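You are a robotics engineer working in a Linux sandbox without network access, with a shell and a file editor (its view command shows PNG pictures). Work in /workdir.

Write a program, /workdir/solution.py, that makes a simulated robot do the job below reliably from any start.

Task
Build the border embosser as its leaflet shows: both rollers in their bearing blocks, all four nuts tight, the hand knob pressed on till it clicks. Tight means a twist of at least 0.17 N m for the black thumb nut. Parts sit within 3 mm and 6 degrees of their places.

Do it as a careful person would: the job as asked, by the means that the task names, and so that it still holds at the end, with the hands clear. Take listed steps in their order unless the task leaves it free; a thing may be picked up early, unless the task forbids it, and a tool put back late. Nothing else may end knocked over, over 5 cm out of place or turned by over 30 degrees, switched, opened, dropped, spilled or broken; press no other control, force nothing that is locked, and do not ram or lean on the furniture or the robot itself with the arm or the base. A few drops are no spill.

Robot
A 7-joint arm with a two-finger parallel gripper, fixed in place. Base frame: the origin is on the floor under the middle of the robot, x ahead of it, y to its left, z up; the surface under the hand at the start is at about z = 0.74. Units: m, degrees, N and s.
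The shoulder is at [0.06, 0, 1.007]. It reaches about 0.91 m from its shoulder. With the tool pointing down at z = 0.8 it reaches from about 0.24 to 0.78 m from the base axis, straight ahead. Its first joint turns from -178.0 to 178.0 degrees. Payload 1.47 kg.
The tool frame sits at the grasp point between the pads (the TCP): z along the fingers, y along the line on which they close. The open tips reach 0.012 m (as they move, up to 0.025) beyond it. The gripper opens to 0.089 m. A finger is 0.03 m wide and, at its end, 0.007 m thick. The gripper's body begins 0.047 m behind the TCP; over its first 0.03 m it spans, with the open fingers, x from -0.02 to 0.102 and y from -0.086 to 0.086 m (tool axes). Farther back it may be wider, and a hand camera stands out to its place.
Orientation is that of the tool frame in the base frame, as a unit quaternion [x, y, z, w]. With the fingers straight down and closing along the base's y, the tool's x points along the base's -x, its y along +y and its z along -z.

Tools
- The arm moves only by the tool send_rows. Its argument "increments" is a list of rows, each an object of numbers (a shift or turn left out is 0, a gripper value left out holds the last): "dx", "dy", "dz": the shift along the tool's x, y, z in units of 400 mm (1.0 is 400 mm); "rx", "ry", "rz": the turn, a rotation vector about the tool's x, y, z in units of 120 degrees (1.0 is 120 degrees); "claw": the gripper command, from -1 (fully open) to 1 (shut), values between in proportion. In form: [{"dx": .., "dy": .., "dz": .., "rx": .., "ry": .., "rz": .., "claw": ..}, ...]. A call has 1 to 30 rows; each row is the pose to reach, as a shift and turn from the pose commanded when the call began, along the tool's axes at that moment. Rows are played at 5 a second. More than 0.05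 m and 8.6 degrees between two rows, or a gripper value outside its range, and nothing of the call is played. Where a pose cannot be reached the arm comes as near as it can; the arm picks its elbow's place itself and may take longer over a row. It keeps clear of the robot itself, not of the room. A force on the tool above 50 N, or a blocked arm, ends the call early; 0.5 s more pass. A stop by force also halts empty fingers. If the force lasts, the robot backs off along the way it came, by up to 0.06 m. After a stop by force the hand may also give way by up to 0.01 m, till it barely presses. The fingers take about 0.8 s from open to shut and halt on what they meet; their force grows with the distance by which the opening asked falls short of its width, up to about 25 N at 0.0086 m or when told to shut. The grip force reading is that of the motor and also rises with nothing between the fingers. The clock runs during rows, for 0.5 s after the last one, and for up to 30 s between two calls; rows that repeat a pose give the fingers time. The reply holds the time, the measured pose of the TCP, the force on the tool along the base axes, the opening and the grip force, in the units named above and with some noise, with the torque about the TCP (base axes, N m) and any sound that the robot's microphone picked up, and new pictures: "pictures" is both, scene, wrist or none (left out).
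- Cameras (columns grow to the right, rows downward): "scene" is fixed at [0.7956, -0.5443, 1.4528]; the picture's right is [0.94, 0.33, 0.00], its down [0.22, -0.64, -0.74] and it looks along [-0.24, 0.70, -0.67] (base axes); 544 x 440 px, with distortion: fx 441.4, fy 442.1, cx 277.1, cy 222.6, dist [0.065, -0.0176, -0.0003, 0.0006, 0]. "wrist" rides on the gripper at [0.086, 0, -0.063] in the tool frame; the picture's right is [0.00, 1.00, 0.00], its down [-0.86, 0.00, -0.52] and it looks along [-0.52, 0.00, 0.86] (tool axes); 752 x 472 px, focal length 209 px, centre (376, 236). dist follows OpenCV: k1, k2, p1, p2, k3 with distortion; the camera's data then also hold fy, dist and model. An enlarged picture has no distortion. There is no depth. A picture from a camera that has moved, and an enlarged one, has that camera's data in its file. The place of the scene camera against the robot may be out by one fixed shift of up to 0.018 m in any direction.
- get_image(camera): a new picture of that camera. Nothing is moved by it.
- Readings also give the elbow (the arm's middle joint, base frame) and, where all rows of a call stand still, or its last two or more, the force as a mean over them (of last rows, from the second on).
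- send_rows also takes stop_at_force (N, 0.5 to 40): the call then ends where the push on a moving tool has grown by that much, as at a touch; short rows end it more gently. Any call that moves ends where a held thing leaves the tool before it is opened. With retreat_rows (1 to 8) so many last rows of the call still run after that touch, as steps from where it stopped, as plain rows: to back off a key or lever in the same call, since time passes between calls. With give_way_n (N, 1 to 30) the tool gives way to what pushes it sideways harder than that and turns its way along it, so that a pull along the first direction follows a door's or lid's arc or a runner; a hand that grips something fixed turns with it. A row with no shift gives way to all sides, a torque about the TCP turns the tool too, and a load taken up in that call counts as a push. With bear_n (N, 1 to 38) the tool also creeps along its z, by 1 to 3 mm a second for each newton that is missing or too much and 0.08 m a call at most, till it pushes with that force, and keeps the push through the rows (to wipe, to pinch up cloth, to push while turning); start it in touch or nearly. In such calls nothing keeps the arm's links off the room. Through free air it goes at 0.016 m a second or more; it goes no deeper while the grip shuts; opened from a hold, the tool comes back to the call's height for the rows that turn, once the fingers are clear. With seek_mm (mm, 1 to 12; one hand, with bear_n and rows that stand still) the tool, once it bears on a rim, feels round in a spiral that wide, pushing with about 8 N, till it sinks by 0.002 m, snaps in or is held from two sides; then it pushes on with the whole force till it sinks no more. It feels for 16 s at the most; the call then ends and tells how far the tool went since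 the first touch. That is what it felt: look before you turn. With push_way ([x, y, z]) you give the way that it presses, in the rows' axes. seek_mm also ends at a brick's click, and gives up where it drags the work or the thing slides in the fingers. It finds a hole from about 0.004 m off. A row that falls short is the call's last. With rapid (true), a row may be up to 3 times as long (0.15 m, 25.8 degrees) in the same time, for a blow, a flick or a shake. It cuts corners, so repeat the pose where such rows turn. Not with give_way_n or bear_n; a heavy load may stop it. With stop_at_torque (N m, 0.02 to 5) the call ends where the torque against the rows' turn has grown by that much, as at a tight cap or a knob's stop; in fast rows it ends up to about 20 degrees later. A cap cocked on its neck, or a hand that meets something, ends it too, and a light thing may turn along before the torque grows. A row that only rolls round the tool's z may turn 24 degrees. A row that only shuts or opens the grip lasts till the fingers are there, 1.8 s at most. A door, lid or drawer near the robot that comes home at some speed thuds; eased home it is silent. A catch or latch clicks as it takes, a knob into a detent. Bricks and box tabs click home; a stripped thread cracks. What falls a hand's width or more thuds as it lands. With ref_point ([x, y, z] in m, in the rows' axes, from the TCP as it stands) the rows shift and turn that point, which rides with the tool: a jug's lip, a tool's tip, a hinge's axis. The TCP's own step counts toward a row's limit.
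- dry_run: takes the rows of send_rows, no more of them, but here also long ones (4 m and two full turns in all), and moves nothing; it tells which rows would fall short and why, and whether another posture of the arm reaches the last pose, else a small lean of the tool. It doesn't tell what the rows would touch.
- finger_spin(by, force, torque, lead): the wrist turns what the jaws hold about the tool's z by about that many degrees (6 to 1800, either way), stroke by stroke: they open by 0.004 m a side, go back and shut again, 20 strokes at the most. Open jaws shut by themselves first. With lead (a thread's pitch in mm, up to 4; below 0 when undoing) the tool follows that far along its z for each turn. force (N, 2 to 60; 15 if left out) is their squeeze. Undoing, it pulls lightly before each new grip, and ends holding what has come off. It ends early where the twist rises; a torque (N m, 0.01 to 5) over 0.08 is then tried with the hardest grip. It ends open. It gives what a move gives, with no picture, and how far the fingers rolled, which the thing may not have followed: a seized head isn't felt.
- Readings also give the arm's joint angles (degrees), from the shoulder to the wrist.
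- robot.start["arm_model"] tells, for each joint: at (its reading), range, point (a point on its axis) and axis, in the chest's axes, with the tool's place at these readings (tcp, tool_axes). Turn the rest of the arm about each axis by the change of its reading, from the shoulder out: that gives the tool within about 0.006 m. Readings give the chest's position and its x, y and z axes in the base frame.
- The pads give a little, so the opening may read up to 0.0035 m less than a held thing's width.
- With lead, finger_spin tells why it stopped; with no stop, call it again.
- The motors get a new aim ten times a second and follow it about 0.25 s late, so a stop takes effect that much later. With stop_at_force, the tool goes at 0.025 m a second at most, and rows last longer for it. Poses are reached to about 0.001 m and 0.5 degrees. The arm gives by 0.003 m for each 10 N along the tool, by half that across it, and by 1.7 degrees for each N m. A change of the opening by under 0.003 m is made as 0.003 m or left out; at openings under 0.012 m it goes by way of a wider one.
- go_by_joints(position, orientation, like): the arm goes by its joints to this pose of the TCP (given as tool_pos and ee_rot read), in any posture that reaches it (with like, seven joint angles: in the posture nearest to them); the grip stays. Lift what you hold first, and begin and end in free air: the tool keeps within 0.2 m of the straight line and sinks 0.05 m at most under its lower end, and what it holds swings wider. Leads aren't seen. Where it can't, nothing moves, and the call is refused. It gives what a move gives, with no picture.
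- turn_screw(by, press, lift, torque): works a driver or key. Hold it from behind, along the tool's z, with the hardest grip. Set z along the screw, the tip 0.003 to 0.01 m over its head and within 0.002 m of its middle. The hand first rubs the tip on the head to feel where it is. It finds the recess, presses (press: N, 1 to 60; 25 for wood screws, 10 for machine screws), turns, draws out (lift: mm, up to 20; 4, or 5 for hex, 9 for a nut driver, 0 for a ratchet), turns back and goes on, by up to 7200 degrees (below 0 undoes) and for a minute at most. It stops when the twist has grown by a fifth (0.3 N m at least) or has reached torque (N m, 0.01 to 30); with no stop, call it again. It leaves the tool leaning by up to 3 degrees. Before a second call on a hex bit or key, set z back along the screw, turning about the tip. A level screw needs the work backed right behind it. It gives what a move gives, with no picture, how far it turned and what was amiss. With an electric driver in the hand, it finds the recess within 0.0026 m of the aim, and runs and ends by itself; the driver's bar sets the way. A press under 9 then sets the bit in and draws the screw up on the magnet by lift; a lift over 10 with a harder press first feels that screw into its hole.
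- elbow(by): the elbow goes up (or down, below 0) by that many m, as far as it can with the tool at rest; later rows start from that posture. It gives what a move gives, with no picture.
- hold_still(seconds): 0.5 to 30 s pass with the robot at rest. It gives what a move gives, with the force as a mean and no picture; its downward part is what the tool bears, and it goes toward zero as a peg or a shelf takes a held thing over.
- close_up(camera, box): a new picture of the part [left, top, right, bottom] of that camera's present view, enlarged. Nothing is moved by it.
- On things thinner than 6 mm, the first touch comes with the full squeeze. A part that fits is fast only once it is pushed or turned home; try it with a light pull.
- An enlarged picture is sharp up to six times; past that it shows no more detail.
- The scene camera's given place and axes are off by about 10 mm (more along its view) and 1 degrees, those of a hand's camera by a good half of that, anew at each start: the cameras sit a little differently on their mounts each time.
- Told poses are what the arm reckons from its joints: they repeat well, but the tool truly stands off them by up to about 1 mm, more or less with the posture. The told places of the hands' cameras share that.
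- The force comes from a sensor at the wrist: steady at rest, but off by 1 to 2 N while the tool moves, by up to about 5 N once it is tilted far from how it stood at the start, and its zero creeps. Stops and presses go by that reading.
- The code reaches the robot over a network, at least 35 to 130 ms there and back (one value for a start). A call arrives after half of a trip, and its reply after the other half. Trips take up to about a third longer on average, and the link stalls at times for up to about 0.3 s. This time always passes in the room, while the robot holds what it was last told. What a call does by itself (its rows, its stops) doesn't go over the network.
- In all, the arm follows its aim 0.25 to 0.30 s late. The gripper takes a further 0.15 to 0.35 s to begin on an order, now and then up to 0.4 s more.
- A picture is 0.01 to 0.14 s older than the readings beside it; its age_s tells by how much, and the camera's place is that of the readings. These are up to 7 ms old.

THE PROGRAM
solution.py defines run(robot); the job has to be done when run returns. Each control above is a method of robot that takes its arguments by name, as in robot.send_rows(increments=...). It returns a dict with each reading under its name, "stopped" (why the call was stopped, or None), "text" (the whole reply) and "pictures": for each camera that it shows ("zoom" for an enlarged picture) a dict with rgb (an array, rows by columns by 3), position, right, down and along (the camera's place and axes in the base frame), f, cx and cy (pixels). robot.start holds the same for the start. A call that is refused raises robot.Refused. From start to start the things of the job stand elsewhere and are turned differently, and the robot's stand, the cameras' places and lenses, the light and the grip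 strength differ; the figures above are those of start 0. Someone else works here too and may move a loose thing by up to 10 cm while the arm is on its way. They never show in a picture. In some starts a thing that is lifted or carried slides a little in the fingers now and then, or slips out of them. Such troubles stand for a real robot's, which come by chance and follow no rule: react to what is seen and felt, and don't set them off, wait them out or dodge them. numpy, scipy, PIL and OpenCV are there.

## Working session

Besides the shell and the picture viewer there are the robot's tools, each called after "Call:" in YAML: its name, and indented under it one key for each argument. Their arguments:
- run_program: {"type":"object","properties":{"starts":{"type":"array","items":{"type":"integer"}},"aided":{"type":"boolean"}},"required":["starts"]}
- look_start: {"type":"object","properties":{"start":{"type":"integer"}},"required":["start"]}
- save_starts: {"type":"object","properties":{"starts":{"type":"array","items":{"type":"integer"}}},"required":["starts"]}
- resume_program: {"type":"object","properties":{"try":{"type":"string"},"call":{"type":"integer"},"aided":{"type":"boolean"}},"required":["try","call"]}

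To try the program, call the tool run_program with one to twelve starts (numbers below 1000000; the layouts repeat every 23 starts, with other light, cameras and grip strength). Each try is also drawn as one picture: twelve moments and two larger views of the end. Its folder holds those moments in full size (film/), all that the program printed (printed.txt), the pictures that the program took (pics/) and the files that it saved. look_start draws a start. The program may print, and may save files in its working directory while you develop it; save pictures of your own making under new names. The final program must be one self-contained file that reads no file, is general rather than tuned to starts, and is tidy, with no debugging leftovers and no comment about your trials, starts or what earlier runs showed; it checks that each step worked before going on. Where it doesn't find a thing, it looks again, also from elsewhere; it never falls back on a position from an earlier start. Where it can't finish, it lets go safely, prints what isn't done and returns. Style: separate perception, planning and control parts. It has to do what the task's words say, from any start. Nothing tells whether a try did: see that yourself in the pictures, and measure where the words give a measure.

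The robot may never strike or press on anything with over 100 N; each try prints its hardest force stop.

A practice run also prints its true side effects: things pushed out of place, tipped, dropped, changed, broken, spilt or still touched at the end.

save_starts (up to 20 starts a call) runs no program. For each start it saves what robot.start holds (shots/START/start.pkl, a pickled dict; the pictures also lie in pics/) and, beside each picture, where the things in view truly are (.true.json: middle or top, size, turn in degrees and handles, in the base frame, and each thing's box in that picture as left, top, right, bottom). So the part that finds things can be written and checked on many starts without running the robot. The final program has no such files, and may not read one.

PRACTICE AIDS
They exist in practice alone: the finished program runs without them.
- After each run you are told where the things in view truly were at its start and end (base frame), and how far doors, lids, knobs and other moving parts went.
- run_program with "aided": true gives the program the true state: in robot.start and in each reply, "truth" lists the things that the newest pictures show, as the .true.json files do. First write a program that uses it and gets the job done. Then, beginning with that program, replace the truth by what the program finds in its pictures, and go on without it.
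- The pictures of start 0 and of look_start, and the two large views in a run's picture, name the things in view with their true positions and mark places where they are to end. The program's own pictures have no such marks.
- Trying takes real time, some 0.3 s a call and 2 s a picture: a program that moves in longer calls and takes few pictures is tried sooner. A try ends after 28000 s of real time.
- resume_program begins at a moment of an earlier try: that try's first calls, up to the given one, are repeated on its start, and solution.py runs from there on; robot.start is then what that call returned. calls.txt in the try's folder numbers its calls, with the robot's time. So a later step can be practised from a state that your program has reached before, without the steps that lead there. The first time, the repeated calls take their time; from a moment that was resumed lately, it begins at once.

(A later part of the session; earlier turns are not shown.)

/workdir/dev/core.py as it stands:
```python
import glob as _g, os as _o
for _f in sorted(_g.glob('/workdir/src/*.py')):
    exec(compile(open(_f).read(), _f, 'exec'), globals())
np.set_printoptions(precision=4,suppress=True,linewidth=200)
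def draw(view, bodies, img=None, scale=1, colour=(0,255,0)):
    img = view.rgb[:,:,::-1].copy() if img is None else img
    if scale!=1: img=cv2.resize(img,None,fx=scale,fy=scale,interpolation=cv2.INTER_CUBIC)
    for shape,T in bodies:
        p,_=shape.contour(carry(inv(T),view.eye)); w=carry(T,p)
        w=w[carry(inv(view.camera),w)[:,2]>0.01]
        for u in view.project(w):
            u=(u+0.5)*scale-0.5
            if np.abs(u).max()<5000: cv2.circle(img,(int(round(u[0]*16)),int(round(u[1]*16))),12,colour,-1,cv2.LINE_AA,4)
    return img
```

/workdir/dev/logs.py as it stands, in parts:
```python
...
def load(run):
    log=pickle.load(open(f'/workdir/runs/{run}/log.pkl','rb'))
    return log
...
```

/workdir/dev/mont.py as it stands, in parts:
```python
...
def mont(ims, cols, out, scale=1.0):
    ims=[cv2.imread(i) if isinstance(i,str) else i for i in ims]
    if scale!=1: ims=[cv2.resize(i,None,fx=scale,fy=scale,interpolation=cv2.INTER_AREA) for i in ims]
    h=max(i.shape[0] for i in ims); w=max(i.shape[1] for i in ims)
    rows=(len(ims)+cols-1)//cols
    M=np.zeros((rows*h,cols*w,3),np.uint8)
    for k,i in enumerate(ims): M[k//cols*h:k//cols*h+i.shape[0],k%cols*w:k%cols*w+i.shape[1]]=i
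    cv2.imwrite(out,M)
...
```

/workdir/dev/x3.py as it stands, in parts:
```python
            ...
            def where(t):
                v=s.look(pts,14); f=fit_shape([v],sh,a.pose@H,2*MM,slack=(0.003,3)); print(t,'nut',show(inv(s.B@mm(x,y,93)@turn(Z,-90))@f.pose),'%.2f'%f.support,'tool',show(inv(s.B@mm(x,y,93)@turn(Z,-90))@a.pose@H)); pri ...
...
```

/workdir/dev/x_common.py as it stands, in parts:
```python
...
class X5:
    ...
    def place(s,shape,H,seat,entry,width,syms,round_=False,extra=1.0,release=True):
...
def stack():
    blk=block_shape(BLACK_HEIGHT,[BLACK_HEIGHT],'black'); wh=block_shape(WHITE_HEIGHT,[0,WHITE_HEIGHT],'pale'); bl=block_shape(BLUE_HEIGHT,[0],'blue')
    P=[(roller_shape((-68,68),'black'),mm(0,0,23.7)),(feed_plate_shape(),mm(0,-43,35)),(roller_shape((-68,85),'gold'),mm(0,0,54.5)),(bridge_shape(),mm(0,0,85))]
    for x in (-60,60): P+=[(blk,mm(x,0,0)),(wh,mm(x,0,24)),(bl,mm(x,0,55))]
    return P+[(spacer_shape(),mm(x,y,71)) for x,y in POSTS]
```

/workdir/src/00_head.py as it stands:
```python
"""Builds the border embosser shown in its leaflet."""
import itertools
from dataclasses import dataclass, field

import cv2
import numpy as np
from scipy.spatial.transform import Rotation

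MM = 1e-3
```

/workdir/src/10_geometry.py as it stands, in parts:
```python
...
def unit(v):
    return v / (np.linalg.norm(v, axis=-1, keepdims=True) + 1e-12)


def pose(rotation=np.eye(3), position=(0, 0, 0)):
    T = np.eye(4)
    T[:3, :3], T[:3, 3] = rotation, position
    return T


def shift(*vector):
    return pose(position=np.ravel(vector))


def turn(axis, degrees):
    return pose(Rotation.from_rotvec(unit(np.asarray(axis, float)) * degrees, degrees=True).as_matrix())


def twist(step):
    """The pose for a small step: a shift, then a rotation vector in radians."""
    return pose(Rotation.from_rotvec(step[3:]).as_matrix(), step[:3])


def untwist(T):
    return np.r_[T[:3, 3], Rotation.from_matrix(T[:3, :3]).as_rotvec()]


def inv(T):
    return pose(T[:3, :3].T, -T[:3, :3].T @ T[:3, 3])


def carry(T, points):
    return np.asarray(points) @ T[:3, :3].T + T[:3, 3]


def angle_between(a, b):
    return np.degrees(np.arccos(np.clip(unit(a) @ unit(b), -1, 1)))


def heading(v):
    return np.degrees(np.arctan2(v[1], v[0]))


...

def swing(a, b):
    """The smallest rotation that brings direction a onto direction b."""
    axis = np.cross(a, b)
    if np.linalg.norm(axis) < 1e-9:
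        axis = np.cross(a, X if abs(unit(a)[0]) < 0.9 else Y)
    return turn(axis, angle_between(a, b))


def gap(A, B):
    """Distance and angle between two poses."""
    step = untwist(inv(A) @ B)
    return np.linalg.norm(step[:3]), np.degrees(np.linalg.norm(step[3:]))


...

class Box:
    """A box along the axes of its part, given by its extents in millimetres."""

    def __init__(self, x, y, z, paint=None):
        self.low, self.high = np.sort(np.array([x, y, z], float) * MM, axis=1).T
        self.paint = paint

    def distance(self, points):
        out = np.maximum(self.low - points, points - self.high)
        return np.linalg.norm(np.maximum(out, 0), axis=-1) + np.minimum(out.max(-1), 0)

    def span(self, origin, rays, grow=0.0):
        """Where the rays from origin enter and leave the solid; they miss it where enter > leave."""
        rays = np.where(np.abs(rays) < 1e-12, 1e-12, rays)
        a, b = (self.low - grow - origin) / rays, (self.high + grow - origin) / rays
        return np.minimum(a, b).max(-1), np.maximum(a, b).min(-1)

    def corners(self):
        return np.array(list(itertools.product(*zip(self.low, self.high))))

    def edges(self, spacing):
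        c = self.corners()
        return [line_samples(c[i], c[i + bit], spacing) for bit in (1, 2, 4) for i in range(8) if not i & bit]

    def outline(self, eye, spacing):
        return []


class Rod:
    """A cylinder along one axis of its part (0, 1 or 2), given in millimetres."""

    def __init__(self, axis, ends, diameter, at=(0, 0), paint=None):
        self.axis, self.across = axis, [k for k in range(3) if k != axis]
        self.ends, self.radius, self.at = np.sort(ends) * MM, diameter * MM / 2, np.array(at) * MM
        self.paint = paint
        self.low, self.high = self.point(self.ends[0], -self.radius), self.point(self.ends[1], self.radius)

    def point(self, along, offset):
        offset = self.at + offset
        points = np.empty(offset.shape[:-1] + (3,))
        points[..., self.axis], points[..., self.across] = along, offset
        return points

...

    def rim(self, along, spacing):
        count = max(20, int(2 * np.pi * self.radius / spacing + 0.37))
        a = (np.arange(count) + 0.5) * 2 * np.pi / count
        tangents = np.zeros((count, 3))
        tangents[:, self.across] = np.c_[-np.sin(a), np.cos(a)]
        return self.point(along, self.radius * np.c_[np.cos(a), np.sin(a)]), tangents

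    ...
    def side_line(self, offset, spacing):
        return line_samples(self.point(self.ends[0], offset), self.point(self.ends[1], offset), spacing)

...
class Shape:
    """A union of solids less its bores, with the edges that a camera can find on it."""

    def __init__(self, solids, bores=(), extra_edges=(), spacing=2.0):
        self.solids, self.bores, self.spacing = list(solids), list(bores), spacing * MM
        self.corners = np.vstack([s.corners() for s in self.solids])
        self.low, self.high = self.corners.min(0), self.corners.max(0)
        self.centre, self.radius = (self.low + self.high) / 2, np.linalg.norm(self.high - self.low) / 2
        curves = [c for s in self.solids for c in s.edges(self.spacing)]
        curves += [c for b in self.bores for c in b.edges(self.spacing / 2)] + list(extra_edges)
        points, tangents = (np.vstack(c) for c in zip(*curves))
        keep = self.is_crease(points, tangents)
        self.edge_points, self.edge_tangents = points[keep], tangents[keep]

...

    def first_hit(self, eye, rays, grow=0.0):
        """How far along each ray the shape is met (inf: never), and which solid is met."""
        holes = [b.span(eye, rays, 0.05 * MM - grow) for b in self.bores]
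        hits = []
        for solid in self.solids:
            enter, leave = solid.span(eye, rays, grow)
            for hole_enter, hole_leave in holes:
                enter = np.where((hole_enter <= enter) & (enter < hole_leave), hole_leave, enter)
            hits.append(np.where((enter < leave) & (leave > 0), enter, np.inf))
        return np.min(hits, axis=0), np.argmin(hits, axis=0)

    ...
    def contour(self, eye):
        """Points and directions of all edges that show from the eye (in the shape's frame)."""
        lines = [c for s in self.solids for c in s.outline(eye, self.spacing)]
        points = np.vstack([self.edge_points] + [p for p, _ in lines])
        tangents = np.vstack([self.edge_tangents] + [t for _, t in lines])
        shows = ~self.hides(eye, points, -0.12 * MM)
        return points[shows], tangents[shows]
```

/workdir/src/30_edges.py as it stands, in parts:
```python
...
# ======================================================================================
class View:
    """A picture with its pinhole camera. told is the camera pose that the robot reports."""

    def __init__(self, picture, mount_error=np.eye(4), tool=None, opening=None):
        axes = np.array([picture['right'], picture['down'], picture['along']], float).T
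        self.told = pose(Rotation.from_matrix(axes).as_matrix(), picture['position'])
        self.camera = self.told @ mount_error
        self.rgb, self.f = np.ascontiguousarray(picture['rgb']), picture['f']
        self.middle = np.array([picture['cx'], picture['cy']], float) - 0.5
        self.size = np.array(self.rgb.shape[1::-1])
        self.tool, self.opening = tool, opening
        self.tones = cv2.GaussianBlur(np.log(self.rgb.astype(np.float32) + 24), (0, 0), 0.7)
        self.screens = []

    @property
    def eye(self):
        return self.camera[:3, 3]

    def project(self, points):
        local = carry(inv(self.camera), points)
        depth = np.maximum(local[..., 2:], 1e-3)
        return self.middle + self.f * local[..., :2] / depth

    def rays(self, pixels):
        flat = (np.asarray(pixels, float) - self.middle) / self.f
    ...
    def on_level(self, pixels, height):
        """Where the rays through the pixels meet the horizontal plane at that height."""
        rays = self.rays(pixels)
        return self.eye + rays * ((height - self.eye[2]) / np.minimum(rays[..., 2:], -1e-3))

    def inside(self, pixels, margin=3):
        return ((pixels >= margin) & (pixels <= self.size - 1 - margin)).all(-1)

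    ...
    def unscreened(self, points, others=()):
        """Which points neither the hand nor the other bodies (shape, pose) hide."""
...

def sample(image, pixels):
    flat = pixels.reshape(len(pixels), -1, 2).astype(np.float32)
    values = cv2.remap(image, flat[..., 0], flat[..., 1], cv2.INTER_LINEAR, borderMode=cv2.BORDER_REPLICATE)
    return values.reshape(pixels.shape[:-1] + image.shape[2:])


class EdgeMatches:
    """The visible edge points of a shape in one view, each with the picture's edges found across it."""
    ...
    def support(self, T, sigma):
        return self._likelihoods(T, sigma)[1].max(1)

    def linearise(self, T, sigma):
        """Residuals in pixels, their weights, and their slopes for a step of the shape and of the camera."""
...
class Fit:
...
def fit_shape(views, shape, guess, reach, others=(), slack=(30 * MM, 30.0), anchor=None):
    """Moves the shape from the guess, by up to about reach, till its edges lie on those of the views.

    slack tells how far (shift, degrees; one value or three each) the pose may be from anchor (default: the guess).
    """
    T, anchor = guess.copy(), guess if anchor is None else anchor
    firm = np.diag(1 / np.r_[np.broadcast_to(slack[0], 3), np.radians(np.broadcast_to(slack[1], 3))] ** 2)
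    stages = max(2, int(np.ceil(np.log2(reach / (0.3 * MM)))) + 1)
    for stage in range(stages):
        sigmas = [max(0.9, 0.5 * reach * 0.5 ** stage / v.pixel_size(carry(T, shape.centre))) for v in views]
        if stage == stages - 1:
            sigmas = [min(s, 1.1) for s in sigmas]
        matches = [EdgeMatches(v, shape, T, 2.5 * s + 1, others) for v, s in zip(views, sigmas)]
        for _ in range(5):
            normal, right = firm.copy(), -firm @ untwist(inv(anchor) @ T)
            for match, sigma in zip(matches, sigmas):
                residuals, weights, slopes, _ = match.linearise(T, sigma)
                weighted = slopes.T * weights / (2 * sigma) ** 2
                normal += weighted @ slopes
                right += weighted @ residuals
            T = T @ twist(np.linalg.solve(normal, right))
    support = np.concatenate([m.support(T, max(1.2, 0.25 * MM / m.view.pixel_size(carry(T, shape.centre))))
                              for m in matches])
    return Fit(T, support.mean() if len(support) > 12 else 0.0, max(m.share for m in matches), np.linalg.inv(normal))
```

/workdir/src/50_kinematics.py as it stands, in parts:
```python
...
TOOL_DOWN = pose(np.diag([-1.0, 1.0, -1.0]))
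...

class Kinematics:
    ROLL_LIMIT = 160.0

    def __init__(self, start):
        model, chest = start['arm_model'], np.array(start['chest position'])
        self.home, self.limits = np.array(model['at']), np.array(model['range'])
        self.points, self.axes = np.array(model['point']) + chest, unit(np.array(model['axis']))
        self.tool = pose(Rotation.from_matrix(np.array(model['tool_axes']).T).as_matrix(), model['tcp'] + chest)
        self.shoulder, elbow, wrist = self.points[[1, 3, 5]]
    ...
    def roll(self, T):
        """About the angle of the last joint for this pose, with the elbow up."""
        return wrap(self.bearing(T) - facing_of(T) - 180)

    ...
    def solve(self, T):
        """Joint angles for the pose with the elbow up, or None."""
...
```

View /workdir/view/m.png

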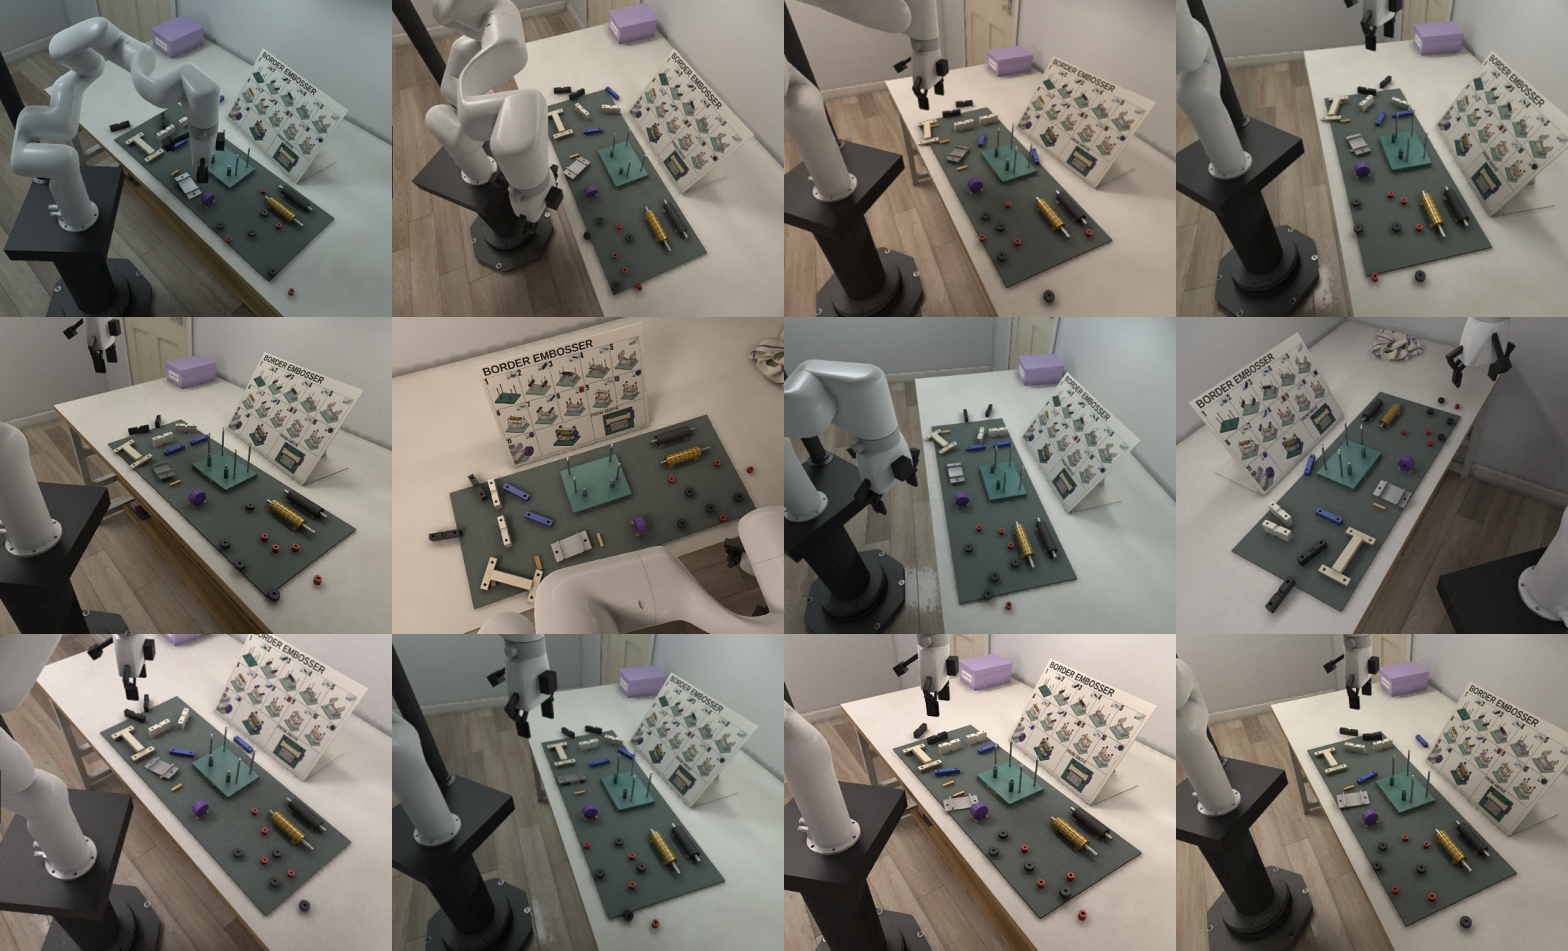

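```bash
cd /workdir; cp -r src /tmp/src_old; python3 - <<'E'
s=open('src/10_geometry.py').read()
s=s.replace('''def turn(axis, degrees):
    return pose(Rotation.from_rotvec(unit(np.asarray(axis, float)) * degrees, degrees=True).as_matrix())
''','''def shift_mm(x, y, z):
    return shift(x * MM, y * MM, z * MM)


def turn(axis, degrees, about=None):
    T = pose(Rotation.from_rotvec(unit(np.asarray(axis, float)) * degrees, degrees=True).as_matrix())
    return T if about is None else shift(about) @ T @ shift(-about)
''')
s=s.replace('''def swing(a, b):
    """The smallest rotation that brings direction a onto direction b."""
    axis = np.cross(a, b)
    if np.linalg.norm(axis) < 1e-9:
        axis = np.cross(a, X if abs(unit(a)[0]) < 0.9 else Y)
    return turn(axis, angle_between(a, b))
''','''def swing(a, b, about=None):
    """The smallest rotation that brings direction a onto direction b."""
    axis = np.cross(a, b)
    if np.linalg.norm(axis) < 1e-9:
        axis = np.cross(a, X if abs(unit(a)[0]) < 0.9 else Y)
    return turn(axis, angle_between(a, b), about)
''')
s=s.replace('''class Box:
    """A box along the axes of its part, given by its extents in millimetres."""

    def __init__(self, x, y, z, paint=None):
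        self.low, self.high = np.sort(np.array([x, y, z], float) * MM, axis=1).T
        self.paint = paint
''','''def lattice(low, high, spacing):
    """Evenly spread points that fill the range from low to high, its ends included."""
    axes = [np.linspace(a, b, int(np.ceil((b - a) / spacing)) + 1) for a, b in zip(low, high)]
    return np.stack(np.meshgrid(*axes, indexing='ij'), -1).reshape(-1, len(axes))


class Box:
    """A box along the axes of its part, given by its extents in millimetres."""

    def __init__(self, x, y, z, painted=True):
        self.low, self.high = np.sort(np.array([x, y, z], float) * MM, axis=1).T
        self.painted = painted
''')
s=s.replace('''        return np.array(list(itertools.product(*zip(self.low, self.high))))

''','''        return np.array(list(itertools.product(*zip(self.low, self.high))))

    def skin(self, spacing):
        points = lattice(self.low, self.high, spacing)
        return points[self.distance(points) > -1e-6]

''')
s=s.replace("at=(0, 0), paint=None):","at=(0, 0), painted=True):").replace("        self.paint = paint\n","        self.painted = painted\n")
s=s.replace('''    def rim(self, along, spacing):''','''    def skin(self, spacing):
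        ring = self.rim(0, spacing)[0][:, self.across] - self.at
        side = [self.point(along, ring) for along in lattice(self.ends[:1], self.ends[1:], spacing)[:, 0]]
        return np.vstack(side + [self.point(end, ring[::2] * 0.55) for end in self.ends])

    def rim(self, along, spacing):''')
s=s.replace('''    """A union of solids less its bores, with the edges that a camera can find on it."""

    def __init__(self, solids, bores=(), extra_edges=(), spacing=2.0):
        self.solids, self.bores, self.spacing = list(solids), list(bores), spacing * MM
''','''    """A union of solids less its bores, with the edges that a camera can find on it (to within rough mm)."""

    def __init__(self, solids, bores=(), extra_edges=(), spacing=2.0, rough=0.12):
        self.solids, self.bores, self.spacing, self.rough = list(solids), list(bores), spacing * MM, rough * MM
''')
s=s.replace('''    def distance(self, points):
        """Signed distance to the solids''','''    @functools.cached_property
    def skin(self):
        """Points all over the surface, close enough that no finger fits between them."""
        points = np.vstack([s.skin(5 * MM) for s in self.solids])
        return points[self.distance(points) > -0.3 * MM]

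    def distance(self, points):
        """Signed distance to the solids''')
s=s.replace('''    def first_hit(self, eye, rays, grow=0.0):
        """How far along each ray the shape is met (inf: never), and which solid is met."""
''','''    def first_hit(self, eye, rays, grow=0.0):
        """How far along each ray the shape is met (inf: never), and whether it is painted there."""
''').replace("return np.min(hits, axis=0), np.argmin(hits, axis=0)","return np.min(hits, axis=0), np.array([s.painted for s in self.solids])[np.argmin(hits, axis=0)]")
open('src/10_geometry.py','w').write(s)
s=open('src/00_head.py').read().replace('import itertools','import functools\nimport itertools')
open('src/00_head.py','w').write(s)
E
cat > src/20_parts.py <<'E'
# ======================================================================================
# The kit, in millimetres. The base's frame has its origin on the plate, amid the four
# posts, with x along the rollers towards the knob, y towards the back and z up.
# ======================================================================================
SIDES = (-1, 1)
POST_X, POST_Y, POST_TOP = 60.0, 28.0, 104.0
PIN_X, PIN_Y, PILLAR_TOP, PIN_TOP = 40.0, -43.0, 35.0, 44.8
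POSTS = [(-POST_X, -POST_Y), (POST_X, POST_Y), (-POST_X, POST_Y), (POST_X, -POST_Y)]
PLATE_THICKNESS, MAT_THICKNESS, REST_HEIGHT = 14.0, 6.0, 8.0
BLACK_HEIGHT, WHITE_HEIGHT, BLUE_HEIGHT, SPACER_HEIGHT = 24.0, 31.0, 16.0, 14.0
BRIDGE_FOOT, BRIDGE_HEIGHT, NUT_HEIGHT = 7.0, 16.0, 15.0
WHITE_LEVEL, BLUE_LEVEL, SPACER_LEVEL, BRIDGE_LEVEL, NUT_LEVEL = np.cumsum(
    [BLACK_HEIGHT, WHITE_HEIGHT, BLUE_HEIGHT, SPACER_HEIGHT, BRIDGE_FOOT])
AXLE_PLAY, SHORT_SHAFT, LONG_SHAFT, KNOB_BORE, KNOB_LENGTH = 0.5, 68.8, 85.8, 16.0, 21.0
THREAD_PITCH = 1.0


@dataclass(frozen=True, eq=False)
class Hold:
    """Where the pads can pinch a part: across which axis, how wide it is there, and around which point."""
    across: np.ndarray
    width: float
    point: np.ndarray
    cost: float = 0.0


def holds(across, width, points, cost=0.0):
    """Holds at the points, of which the first is the best balanced."""
    points = np.array(points, float)
    return [Hold(across, width * MM, p * MM, cost + 0.4 * np.linalg.norm(p - points[0])) for p in points]


@dataclass(eq=False)
class Kind:
    """A kind of part. rests are the directions in its frame that can point up, the usual one first."""
    name: str
    paint: str
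    shape: Shape
    holds: list
    rests: list
    half_turns: list = field(default_factory=list)  # axes of the half turns that leave it looking the same
    axis: np.ndarray = None                         # it is round about this axis

    def flips(self):
        return [np.eye(4)] + [turn(axis, 180, self.shape.centre) for axis in self.half_turns]

    def equivalents(self, step):
        """All turns that leave the part looking the same; those about a round part's axis step degrees apart."""
        spins = [np.eye(4)] if self.axis is None else [turn(self.axis, a) for a in np.arange(0, 360, step)]
        return [flip @ spin for flip in self.flips() for spin in spins]

    def nearest(self, T, like):
        """The pose that puts the part where T does and is turned most nearly as like is."""
        options = [T @ flip for flip in self.flips()]
        if self.axis is not None:
            options = [pose((swing(like[:3, :3] @ self.axis, P[:3, :3] @ self.axis) @ like)[:3, :3], P[:3, 3])
                       for P in options]
        return min(options, key=lambda P: gap(P, like)[1])

    def apart(self, A, B):
        """By how much (distance of the middles, angle) two poses of the part differ."""
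        A = self.nearest(A, B)
        return np.linalg.norm(self.middle(A) - self.middle(B)), gap(A, B)[1]

    def middle(self, T):
        return carry(T, self.shape.centre)

    def bottom(self, T):
        return carry(T, self.shape.corners)[:, 2].min()

    def resting(self, up, yaw, place):
        """The pose with that direction up, the middle over the place and the underside at its height."""
        T = turn(Z, yaw) @ swing(up, Z) @ shift(-self.shape.centre)
        return shift(place[0], place[1], place[2] - self.bottom(T)) @ T


def base_kind():
    solids = [Box((-83.9, 83.9), (-82, 45), (-PLATE_THICKNESS - 0.3, 0))]
    for at in POSTS:
        solids += [Rod(2, (0, POST_TOP - 1.2), 5.85, at, False), Rod(2, (POST_TOP - 3, POST_TOP + 0.1), 3.95, at, False)]
    for at in [(s * PIN_X, PIN_Y) for s in SIDES]:
        solids += [Rod(2, (0, PILLAR_TOP - 0.3), 13.7, at), Rod(2, (0, PIN_TOP - 1.3), 5.7, at, False),
                   Rod(2, (0, PIN_TOP), 3.95, at, False)]
    return Kind('base', 'teal', Shape(solids, spacing=3), [], [Z])


def block_kind(name, paint, height, notch_heights):
    ends = (0.2, height - 0.2)
    notches = [Rod(0, (-7.87, 7.87), 10.7, (0, np.clip(z, *ends))) for z in notch_heights]
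    lips = [n.side_line(np.array([s * n.radius, 0]), 2 * MM) for n in notches for s in SIDES]
    holes = [Rod(2, ends, 7.25, (0, s * POST_Y)) for s in SIDES]
    shape = Shape([Box((-7.87, 7.87), (-38.85, 38.85), ends)], holes + notches, lips)
    pinches = holds(X, 16, [(0, y, height - 4) for y in (0, -14, 14, -28, 28)])
    pinches += holds(Y, 78, [(0, 0, height / 2), (0, 0, height - 6), (0, 0, 6)], cost=30)
    if len(notch_heights) == 2:
        return Kind(name, paint, shape, pinches, [Z, X], [Z, X, Y])
    return Kind(name, paint, shape, pinches, [Z, X, -Z], [Z])


def roller_kind(name, paint, body, far_end):
    shaft = [Rod(0, (1.1 - SHORT_SHAFT, far_end - 1.1), 9.87, painted=False),
             Rod(0, (-SHORT_SHAFT, far_end), 7.1, painted=False)]
    pinches = holds(Y, 30, [(x, 0, 0) for x in (0, -14, 14)])
    return Kind(name, paint, Shape(body + shaft), pinches, [Z], [Z] if far_end == SHORT_SHAFT else [], X)


def feed_plate_kind():
    ribs = [Box((s * 26.2, s * 29.7), (-24.65, 24.65), (1, 13.6)) for s in SIDES]
    shape = Shape([Box((-48.85, 48.85), (-24.65, 24.65), (0.2, 3.8))] + ribs,
                  [Rod(2, (0.2, 3.8), 7.4, (s * PIN_X, 0)) for s in SIDES])
    pinches = holds(X, 60, [(0, y, 11) for y in (0, -20.5, 20.5)])
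    return Kind('feed plate', 'silver', shape, pinches, [Z, -Z], [Z])


def bridge_kind():
    feet = [Box((s * 51, s * 68.85), (-38.85, 38.85), (0.3, BRIDGE_FOOT - 0.1)) for s in SIDES]
    shape = Shape([Box((-51.5, 51.5), (-12, 12), (1.5, BRIDGE_HEIGHT - 1.3))] + feet,
                  [Rod(2, (0.3, BRIDGE_FOOT - 0.1), 7.45, at) for at in POSTS])
    return Kind('bridge', 'white', shape, holds(Y, 24, [(x, 0, 11.5) for x in (0, -12, 12, -24, 24)]), [Z, -Z], [Z])


def spacer_kind():
    ends = (0.1, SPACER_HEIGHT - 0.05)
    shape = Shape([Rod(2, ends, 15.6)], [Rod(2, ends, 6.95)], spacing=1)
    return Kind('spacer', 'red', shape, holds(Y, 16, [(0, 0, 11), (0, 0, 7)]), [Z, X], [X], Z)


def nut_kind():
    shape = Shape([Rod(2, (6.05, NUT_HEIGHT - 1.2), 24.6), Rod(2, (7, NUT_HEIGHT), 22.65), Rod(2, (0, 7), 14)],
                  [Rod(2, (0, NUT_HEIGHT), 6.5)], spacing=1, rough=0.25)
    on_rim_and_collar = unit(np.array([-6.05, 0, 5.3]))
    return Kind('thumb nut', 'black', shape, holds(Y, 25, [(0, 0, 11.5)]), [Z, on_rim_and_collar, X, -Z], axis=Z)


def knob_kind():
    shape = Shape([Rod(0, (0.7, KNOB_LENGTH - 0.7), 45.6), Rod(0, (0, KNOB_LENGTH), 43.7)],
                  [Rod(0, (0, KNOB_BORE), 10.6)], spacing=1.5, rough=0.35)
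    return Kind('hand knob', 'purple', shape, holds(Y, 46, [(KNOB_LENGTH / 2, 0, 0)]), [Z, X, -X], axis=X)


BASE = base_kind()
BLACK_BLOCK = block_kind('black bearing block', 'black', BLACK_HEIGHT, [BLACK_HEIGHT])
WHITE_BLOCK = block_kind('white bearing block', 'white', WHITE_HEIGHT, [0, WHITE_HEIGHT])
BLUE_BLOCK = block_kind('blue bearing block', 'blue', BLUE_HEIGHT, [0])
RUBBER_ROLLER = roller_kind('rubber roller', 'black', [Rod(0, (-49, 49), 29.85)], SHORT_SHAFT)
GOLD_ROLLER = roller_kind('gold roller', 'gold', [Rod(0, (-48.9, 48.9), 30), Rod(0, (-49.7, 49.7), 27.8)], LONG_SHAFT)
FEED_PLATE, BRIDGE, SPACER, NUT, KNOB = feed_plate_kind(), bridge_kind(), spacer_kind(), nut_kind(), knob_kind()


@dataclass(frozen=True, eq=False)
class Step:
    """A part of the leaflet's list, with its seat in the base's frame and the way it moves to get there."""
    kind: Kind
    seat: np.ndarray
    entry: float            # how far before the seat it meets what guides it
    fall: float = 0.0       # how far it may slide home by itself, where the hand has no room to follow
    way: np.ndarray = field(default_factory=lambda: -Z)


def leaflet_steps():
    def onto_posts(kind, places, level, fall):
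        return [Step(kind, shift_mm(x, y, level), (POST_TOP - level) * MM, fall * MM) for x, y in places]

    def into_notches(kind, level):
        return [Step(kind, shift_mm(0, 0, level - AXLE_PLAY), 12 * MM)]

    ends = [(s * POST_X, 0) for s in SIDES]
    return (onto_posts(BLACK_BLOCK, ends, 0, 30) + into_notches(RUBBER_ROLLER, WHITE_LEVEL)
            + [Step(FEED_PLATE, shift_mm(0, PIN_Y, PILLAR_TOP), (PIN_TOP - PILLAR_TOP) * MM)]
            + onto_posts(WHITE_BLOCK, ends, WHITE_LEVEL, 20) + into_notches(GOLD_ROLLER, BLUE_LEVEL)
            + onto_posts(BLUE_BLOCK, ends, BLUE_LEVEL, 20) + onto_posts(SPACER, POSTS, SPACER_LEVEL, 15)
            + onto_posts(BRIDGE, [(0, 0)], BRIDGE_LEVEL, 5) + onto_posts(NUT, POSTS, NUT_LEVEL, 6)
            + [Step(KNOB, shift_mm(LONG_SHAFT - KNOB_BORE, 0, BLUE_LEVEL - AXLE_PLAY), KNOB_BORE * MM, way=-X)])


STEPS = leaflet_steps()
FULL_OPENING = 0.0889


def fingertip_reach(opening):
    """How far the fingertips stand beyond the TCP; they swing on 55 mm links."""
    return np.sqrt((55 * MM) ** 2 - (opening / 2 - 9 * MM) ** 2) - 30 * MM


def finger_solids(opening):
    """The fingers and their links, in the tool frame."""
    half, tip = opening / 2 / MM, fingertip_reach(opening) / MM
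    return [solid for s in SIDES for solid in (
        Box((-15, 15), (s * half, s * (half + 7.5)), (tip - 40, tip)),
        Box((-9, 9), (s * (half + 4), s * (half + 13)), (tip - 40, tip - 8)),
        Box((-15, 15), (s * (half + 3), s * (half + 19)), (tip - 54, tip - 36)),
        Box((-9, 9), (s * 12, s * (half + 36)), (-95, tip - 50)))]


PALM_SOLIDS = [Box((-20, 20), (-40, 40), (-77, -47)), Box((-40, 40), (-54, 54), (-260, -77))]
CAMERA_SOLIDS = [Box((20, 104), (-17, 17), (-110, -47)), Box((20, 70), (-17, 17), (-170, -110))]
E
python3 - <<'E'
s=open('/workdir/src/30_edges.py').read()
a=s.index('class View:'); b=s.index('    @property')
s=s[:a]+'''class View:
    """A picture with its pinhole camera. told is the camera's pose as the robot reports it."""

    def __init__(self, picture, tool=None, screens=()):
        axes = np.array([picture['right'], picture['down'], picture['along']], float).T
        self.camera = self.told = pose(Rotation.from_matrix(axes).as_matrix(), picture['position'])
        self.rgb, self.f = np.ascontiguousarray(picture['rgb']), picture['f']
        self.middle = np.array([picture['cx'], picture['cy']], float) - 0.5
        self.size = np.array(self.rgb.shape[1::-1])
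        self.tool, self.screens = tool, screens
        self.white = np.ones(3, np.float32)

    @functools.cached_property
    def tones(self):
        return cv2.GaussianBlur(np.log(self.rgb.astype(np.float32) + 24), (0, 0), 0.7)

'''+s[b:]
s=s.replace('''        sigmas = [max(0.9, 0.5 * reach * 0.5 ** stage / v.pixel_size(carry(T, shape.centre))) for v in views]
        if stage == stages - 1:
            sigmas = [min(s, 1.1) for s in sigmas]
''','''        blur = shape.rough if stage == stages - 1 else max(shape.rough, 0.5 * reach * 0.5 ** stage)
        sigmas = [max(0.9, blur / v.pixel_size(carry(T, shape.centre))) for v in views]
''').replace('''    support = np.concatenate([m.support(T, max(1.2, 0.25 * MM / m.view.pixel_size(carry(T, shape.centre))))
                              for m in matches])
    return Fit(T, support.mean() if len(support) > 12 else 0.0, max(m.share for m in matches), np.linalg.inv(normal))''',
'''    support = np.concatenate([m.support(T, max(1.0, 2 * shape.rough / m.view.pixel_size(carry(T, shape.centre))))
                              for m in matches])
    return Fit(T, support.mean() if len(support) > 12 else 0.0, max(m.share for m in matches), np.linalg.inv(normal))''')
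s=s.replace('''def sample(image, pixels):
    flat''','''def sample(image, pixels):
    flat''')
open('/workdir/src/30_edges.py','w').write(s)
E
cat > src/32_search.py <<'E'
# ======================================================================================
# Perception, part 2: finding parts by their paint and outline
# ======================================================================================
PAINTS = {  # hue from, hue to, least saturation, most saturation
    'red': (-25, 20, 0.4, 1), 'gold': (26, 62, 0.4, 1), 'wood': (18, 48, 0.25, 0.7), 'teal': (145, 200, 0.2, 1),
    'blue': (200, 250, 0.3, 1), 'purple': (250, 305, 0.25, 1),
    'black': (-180, 180, 0, 0.4), 'white': (-180, 180, 0, 0.35), 'silver': (-180, 180, 0, 0.25)}


def white_point(view):
    """The colour of the light, taken from the bright parts of a wide picture."""
    pixels = view.rgb.reshape(-1, 3).astype(np.float32)
    pixels = pixels[pixels.max(1) < 250]
    white = np.median(pixels[pixels.sum(1) >= np.percentile(pixels.sum(1), 75)], axis=0)
    return white / white.mean()


def paint_mask(view, paint):
    hue, saturation, _ = cv2.split(cv2.cvtColor(cv2.blur(view.rgb, (3, 3)) / view.white, cv2.COLOR_RGB2HSV))
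    first, last, least, most = PAINTS[paint]
    return ((hue - first) % 360 <= last - first) & (saturation >= least) & (saturation <= most)


class EdgeChart:
    """For every pixel of a view and each of eight directions, how near an edge of that direction runs."""
    DIRECTIONS = 8

    def __init__(self, view, pixel_size, tolerance):
        self.view, self.scale = view, min(1.0, 2.5 * pixel_size / tolerance)
        tones = cv2.resize(view.tones, None, fx=self.scale, fy=self.scale, interpolation=cv2.INTER_AREA)
        gx, gy = (cv2.Scharr(tones, cv2.CV_32F, k, 1 - k) / 32 for k in (1, 0))
        xx, xy, yy = (gx * gx).mean(2), (gx * gy).mean(2), (gy * gy).mean(2)
        power, across = np.hypot(xx - yy, 2 * xy), 0.5 * np.arctan2(2 * xy, xx - yy)
        strength = power / (power + 0.05 ** 2)
        width = 2 * int(round(0.6 * tolerance * self.scale / pixel_size)) + 1
        disc = cv2.getStructuringElement(cv2.MORPH_ELLIPSE, (width, width))
        layers = [strength * np.sin(across - k * np.pi / self.DIRECTIONS) ** 16 for k in range(self.DIRECTIONS)]
        near = np.array([cv2.GaussianBlur(cv2.dilate(layer, disc), (0, 0), 0.8) for layer in layers])
        self.layers = near - 0.5 * np.roll(near, self.DIRECTIONS // 2, axis=0)
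        self.layers[:, [0, -1], :] = self.layers[:, :, [0, -1]] = 0.1

    def scores(self, places, points, tangents):
        """The mean nearness of edges to the points (with their tangents) when they are shifted to each place."""
        view, (_, rows, columns) = self.view, self.layers.shape
        anchor = points + places.mean(0)
        along = view.project(anchor + MM * tangents) - view.project(anchor)
        layer = np.round(np.arctan2(along[:, 1], along[:, 0]) * self.DIRECTIONS / np.pi).astype(int) % self.DIRECTIONS
        a, b = carry(inv(view.camera), places).astype(np.float32), (points @ view.camera[:3, :3]).astype(np.float32)
        zoom = np.float32(view.f * self.scale) / np.maximum(a[:, 2:] + b[:, 2], 0.01)
        u, v = (np.clip((a[:, k:k + 1] + b[:, k]) * zoom + np.float32((view.middle[k] + 0.5) * self.scale), 0, size - 1)
                .astype(np.int32) for k, size in enumerate((columns, rows)))
        return self.layers.ravel()[(layer * rows + v) * columns + u].mean(1)


@functools.lru_cache(maxsize=None)
def rest_poses(kind, rest, tolerance):
    """The different ways to turn a part that has its rest-th direction up, standing at the origin."""
    up = kind.rests[rest]
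    if kind.axis is not None and abs(kind.axis @ up) > 0.99:
        return [kind.resting(up, 0, np.zeros(3))]
    alike = kind.apart(kind.resting(up, 0, np.zeros(3)), kind.resting(up, 180, np.zeros(3)))[1] < 1
    step = min(20.0, np.degrees(1.5 * tolerance / kind.shape.radius))
    return [kind.resting(up, yaw, np.zeros(3)) for yaw in np.arange(0, 180 if alike else 360, step)]


@functools.lru_cache(maxsize=None)
def sketch(shape, direction):
    """A sparse contour of the shape as it shows from a direction, given as three whole numbers."""
    points, tangents = shape.contour(shape.centre + 0.35 * unit(np.array(direction) + 0.01))
    chosen = np.linspace(0, len(points) - 1, min(len(points), 80)).astype(int)
    return points[chosen], tangents[chosen]


def propose(view, kind, rests, level, allowed, count, tolerance=2.5 * MM):
    """The best (score, pose) pairs for a part lying at that level, in places (n x 3) that allowed lets through."""
    corners = view.on_level(lattice((0, 0), view.size - 1, 1e4), level)
    low, high = (np.clip(bound[:2], view.eye[:2] - 0.7, view.eye[:2] + 0.7) for bound in (corners.min(0), corners.max(0)))
    places = np.c_[(flat := lattice(low, high, tolerance)), np.full(len(flat), level)]
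    middles = places + Z * min(kind.shape.high - kind.shape.low) / 2
    keep = view.inside(view.project(middles)) & allowed(places)
    places, middles = places[keep], middles[keep]
    if not len(places):
        return []
    pixel_size = view.pixel_size(middles.mean(0))
    painted = cv2.blur(paint_mask(view, kind.paint).astype(np.float32), (int(10 * MM / pixel_size) | 1,) * 2)
    chart = EdgeChart(view, pixel_size, tolerance)
    window = (int(1.2 * kind.shape.radius * chart.scale / pixel_size) | 1,) * 2
    busy = cv2.blur((chart.layers.max(0) > 0.45).astype(np.float32), window)
    u, v = view.project(middles).astype(int).T
    keep = (painted[v, u] > 0.3) & (busy[(v * chart.scale).astype(int), (u * chart.scale).astype(int)] > 0.05)
    places = places[keep][view.unscreened(middles[keep])]
    cells = np.unique(np.floor(places[:, :2] / 0.1), axis=0, return_inverse=True)[1].ravel()
    found = []
    for cell in np.unique(cells):
        here = places[cells == cell]
        for T in (T for rest in rests for T in rest_poses(kind, rest, tolerance)):
            towards_eye = T[:3, :3].T @ unit(view.eye - here.mean(0))
            points, tangents = sketch(kind.shape, tuple(np.round(5 * towards_eye).astype(int)))
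            points, tangents = carry(T, points), tangents @ T[:3, :3].T
            likely = here[np.argsort(-chart.scores(here, points[::4], tangents[::4]))[:60]]
            scores = chart.scores(likely, points, tangents)
            for _ in range(2):
                best = scores.argmax()
                found.append((scores[best], shift(likely[best]) @ T))
                scores = np.where(np.linalg.norm(likely - likely[best], axis=1) < 12 * MM, -1, scores)
    distinct = []
    for score, T in sorted(found, key=lambda pair: -pair[0])[:60 * count]:
        if len(distinct) < count and all(np.any(np.greater(kind.apart(T, other), (12 * MM, 30))) for _, other in distinct):
            distinct.append((score, T))
    return distinct
E
cat > src/70_arm.py <<'E'
# ======================================================================================
# Control, part 1: the arm and its camera
# ======================================================================================
class Arm:
    """Moves the tool through poses in the base frame and keeps the latest readings."""
    ROW_TURN, MOST_ROWS = 8.0, 30
    DEAD_BAND = np.r_[[0.5 * MM] * 3, [np.radians(0.3)] * 3]

    def __init__(self, robot):
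        self.robot = robot
        self.read(robot.start)

    def read(self, reply, aim=None):
        """Takes in a reply. Rows count from the commanded pose, so that is kept, and drawn towards the readings."""
        self.reply, self.stopped = reply, reply.get('stopped')
        self.pose = pose(Rotation.from_quat(reply['ee_rot']).as_matrix(), reply['tool_pos'])
        self.force = np.array(reply.get('mean force', reply['ft_force']))
        self.opening, self.heard = reply['grip_width'], str(reply.get('heard', ''))
        if aim is None or self.stopped:
            self.aim = self.pose
        else:
            miss = untwist(inv(aim) @ self.pose)
            self.aim = aim @ twist(np.sign(miss) * np.maximum(0.3 * np.abs(miss), np.abs(miss) - self.DEAD_BAND))

    def play(self, path, opening=None, **options):
        """Plays the poses as rows, in as many calls as it takes. False if a call was stopped."""
        claw = {} if opening is None else {'claw': float(np.clip(1 - 2 * opening / FULL_OPENING, -1, 1))}
        origin, units = self.aim, np.r_[[0.4] * 3, [np.radians(120)] * 3]
        for first in range(0, len(path), self.MOST_ROWS):
            chunk = path[first:first + self.MOST_ROWS]
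            rows = [dict(zip(('dx', 'dy', 'dz', 'rx', 'ry', 'rz'), map(float, untwist(inv(origin) @ T) / units)), **claw)
                    for T in chunk]
            origin = chunk[-1]
            self.read(self.robot.send_rows(increments=rows, **options), origin)
            if self.stopped:
                return False
        return True

    def glide(self, target, step=0.015, opening=None, **options):
        return self.play(straight(self.aim, target, step, self.ROW_TURN) + [target], opening, **options)

    def settle(self, target, within=0.45 * MM):
        """Goes to a target close by as exactly as the arm can."""
        for _ in range(3):
            self.glide(target)
            distance, angle = gap(self.pose, target)
            if distance < within and angle < 0.4:
                return

    def probe(self, target, force, step=3 * MM):
        """Goes gently towards the target. False if it met something on the way."""
        return self.glide(target, step, stop_at_force=force)

    def set_fingers(self, opening):
        self.play([self.aim] * 3, opening)

    def go_by_joints(self, target, joints):
        quaternion = Rotation.from_matrix(target[:3, :3]).as_quat()
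        self.read(self.robot.go_by_joints(position=target[:3, 3].tolist(), orientation=quaternion.tolist(),
                                          like=joints.tolist()))


class Eyes:
    """The wrist camera, with what is known of how it sits on the hand."""

    def __init__(self, arm):
        self.arm = arm
        self.first = View(arm.robot.start['pictures']['wrist'])
        self.mounting = Mounting(inv(arm.pose) @ self.first.told)
        self.white = white_point(self.first)

    def _view(self, reply):
        hand = Shape(finger_solids(self.arm.opening) + PALM_SOLIDS[:1], spacing=50)
        view = View(next(iter(reply['pictures'].values())), self.arm.pose, [(hand, self.arm.pose)])
        view.white = self.white
        return self.mounting.correct(view)

    def wide(self):
        return self._view(self.arm.robot.get_image(camera='wrist'))

    def close(self, points, margin=8):
        """An enlarged picture that holds the points."""
        self.first.camera = self.mounting.camera_at(self.arm.pose)
        pixels, size = self.first.project(points), self.first.size
        middle, half = (pixels.min(0) + pixels.max(0)) / 2, np.ptp(pixels, axis=0) / 2 + margin
        half = size / 2 * np.clip((2 * half / size).max(), 1 / 6, 1)
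        middle = np.clip(middle, half, size - half)
        box = np.round(np.r_[middle - half, middle + half]).astype(int)
        return self._view(self.arm.robot.close_up(camera='wrist', box=box.tolist()))
E
cat > src/34_calibration.py <<'E'
# ======================================================================================
# Perception, part 3: how the camera sits on the hand, and where the leaflet stands
# ======================================================================================
@dataclass
class Mounting:
    told: np.ndarray                                               # the reported camera in the tool frame
    error: np.ndarray = field(default_factory=lambda: np.eye(4))   # the true camera in the reported one's frame
    offset: np.ndarray = field(default_factory=lambda: np.zeros(3))  # of camera reports against tool readings

    def camera_at(self, tool):
        return tool @ self.told @ self.error

    def correct(self, view):
        view.camera = shift(-self.offset) @ view.told @ self.error
        return view

    def calibrate(self, views, shape, guess):
        """Finds the mounting from views of one shape with the hand turned in several ways. Returns the shape's fit."""
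        relative = [inv(v.tool) @ v.told for v in views]
        design = np.vstack([np.c_[v.tool[:3, :3], np.eye(3)[:, :2]] for v in views])
        solution = np.linalg.lstsq(design, np.concatenate([v.eye * 0 + v.told[:3, 3] - v.tool[:3, 3] for v in views]))[0]
        self.told = pose(Rotation.from_matrix([T[:3, :3] for T in relative]).mean().as_matrix(), solution[:3])
        self.offset = np.r_[solution[3:], 0]
        poses = [fit_shape([self.correct(v)], shape, guess, 12 * MM, slack=(20 * MM, 3.0)).pose for v in views]
        design = np.vstack([np.c_[-v.camera[:3, :3], np.eye(3)] for v in views] + [0.05 * np.eye(3, 6)])
        solution = np.linalg.lstsq(design, np.concatenate([T[:3, 3] for T in poses] + [np.zeros(3)]))[0]
        self.error = self.error @ shift(solution[:3])
        T = pose(Rotation.from_matrix([T[:3, :3] for T in poses]).mean().as_matrix(), solution[3:])
        firm = np.diag(1 / np.array([0.01] * 3 + [0.02] * 3 + [0.1] * 6) ** 2)
        for blur in np.repeat([2.0, 1.0, 0.5, 0.25, 0.1], 3) * MM:
            normal, right = firm.copy(), -firm @ np.r_[untwist(self.error), np.zeros(6)]
            for view in views:
                sigma = max(0.9, blur / self.correct(view).pixel_size(T[:3, 3]))
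                residuals, weights, of_shape, of_camera = EdgeMatches(view, shape, T, 2.5 * sigma + 1).linearise(T, sigma)
                slopes = np.c_[of_camera, of_shape]
                weighted = slopes.T * weights / (2 * sigma) ** 2
                normal, right = normal + weighted @ slopes, right + weighted @ residuals
            step = np.linalg.solve(normal, right)
            self.error, T = self.error @ twist(step[:6]), T @ twist(step[6:])
        return fit_shape([self.correct(v) for v in views], shape, T, 0.6 * MM)
E
sed -i 's/v.eye \* 0 + //' src/34_calibration.py
python3 - <<'E'
s=open('/workdir/src/50_kinematics.py').read()
s=s.replace('''class Kinematics:''','''def straight(start, end, most_shift, most_turn):
    """Evenly spaced poses after start, up to end."""
    distance, angle = gap(start, end)
    count = int(max(1, np.ceil(distance / most_shift), np.ceil(angle / most_turn)))
    return [start @ twist(untwist(inv(start) @ end) * k / count) for k in range(1, count + 1)]


def viewpoint(mount, eye, facing, lean):
    """The tool pose that has the camera at eye. lean tips the fingers towards the camera's side."""
    T = turn(Z, facing) @ turn(Y, lean) @ TOOL_DOWN
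    return shift(eye - (T @ mount)[:3, 3]) @ T


class Kinematics:''')
open('/workdir/src/50_kinematics.py','w').write(s)
E
cat > /tmp/a.py <<'E'
import sys,json,pickle,time; sys.path.insert(0,'/workdir/dev')
from core import *; from mont import mont
ims=[]
for s in range(12):
    st=pickle.load(open(f'shots/{s}/start.pkl','rb')); T=pose(Rotation.from_quat(st['ee_rot']).as_matrix(),st['tool_pos'])
    v=View(st['pictures']['wrist'],T,[(Shape(finger_solids(0.0889)+PALM_SOLIDS[:1],spacing=50),T)]); v.white=white_point(v)
    t=time.time(); P=propose(v,BASE,[0],0.746,lambda p:np.hypot(p[:,0],p[:,1])<0.9,4,4*MM)
    print(s,v.white,'%.1fs'%(time.time()-t),[(round(float(a),2),b[:2,3].round(3).tolist(),round(heading(b[:3,0]))) for a,b in P])
    ims.append(draw(v,[(BASE.shape,P[0][1])] if P else []))
mont(ims[:6],2,'view/m.png',1)
E
python3 /tmp/a.py
```

```text
0 [1.1002 0.9983 0.9015] 0.8s [(0.45, [0.624, 0.237], -47), (0.37, [0.625, 0.236], 134), (0.34, [0.636, 0.233], -47), (0.32, [0.611, 0.242], -44)]
1 [0.998  1.0224 0.9796] 0.5s [(0.53, [0.551, 0.248], -47), (0.34, [0.542, 0.237], -44), (0.28, [0.513, 0.21], 137), (0.28, [0.565, 0.25], -55)]
2 [1.0417 1.006  0.9524] 0.6s [(0.55, [0.54, 0.233], -44), (0.35, [0.724, 0.256], 145), (0.35, [0.744, 0.263], 131), (0.35, [0.725, 0.247], 131)]
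3 [1.0365 1.0146 0.9489] 0.5s [(0.46, [0.541, 0.311], -44), (0.3, [0.557, 0.319], -47), (0.28, [0.542, 0.31], -132), (0.26, [0.525, 0.303], 142)]
4 [1.0779 1.0065 0.9156] 0.6s [(0.53, [0.514, 0.344], -44), (0.38, [0.516, 0.342], 134), (0.29, [0.782, 0.339], -30), (0.29, [0.526, 0.34], -44)]
5 [1.0452 1.0161 0.9387] 0.6s [(0.54, [0.479, 0.313], -47), (0.32, [0.462, 0.313], -44), (0.28, [0.491, 0.32], -50), (0.27, [0.452, 0.291], 134)]
6 [1.0536 1.0037 0.9427] 0.6s [(0.5, [0.501, 0.336], -44), (0.43, [0.489, 0.34], -44), (0.36, [0.514, 0.331], -47), (0.31, [0.464, 0.293], 137)]
7 [1.0697 1.0143 0.916 ] 0.6s [(0.51, [0.591, 0.272], -47), (0.35, [0.813, 0.305], -44), (0.35, [0.777, 0.269], 142), (0.34, [0.804, 0.294], -55)]
8 [1.0623 1.0097 0.928 ] 0.6s [(0.52, [0.543, 0.449], -44), (0.34, [0.543, 0.437], -44), (0.31, [0.505, 0.411], 134), (0.3, [0.513, 0.423], 134)]
9 [1.0723 0.9961 0.9316] 0.6s [(0.49, [0.582, 0.35], -47), (0.35, [0.574, 0.338], -47), (0.35, [0.812, 0.406], -44), (0.34, [0.799, 0.392], -38)]
10 [1.0395 1.0034 0.9571] 0.6s [(0.57, [0.439, 0.347], -47), (0.44, [0.426, 0.351], -44), (0.3, [0.409, 0.328], 165), (0.29, [0.425, 0.349], 137)]
11 [1.0383 1.0226 0.9391] 0.6s [(0.48, [0.51, 0.417], -44), (0.34, [0.485, 0.386], 137), (0.32, [0.497, 0.405], 140), (0.31, [0.522, 0.433], -44)]
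```

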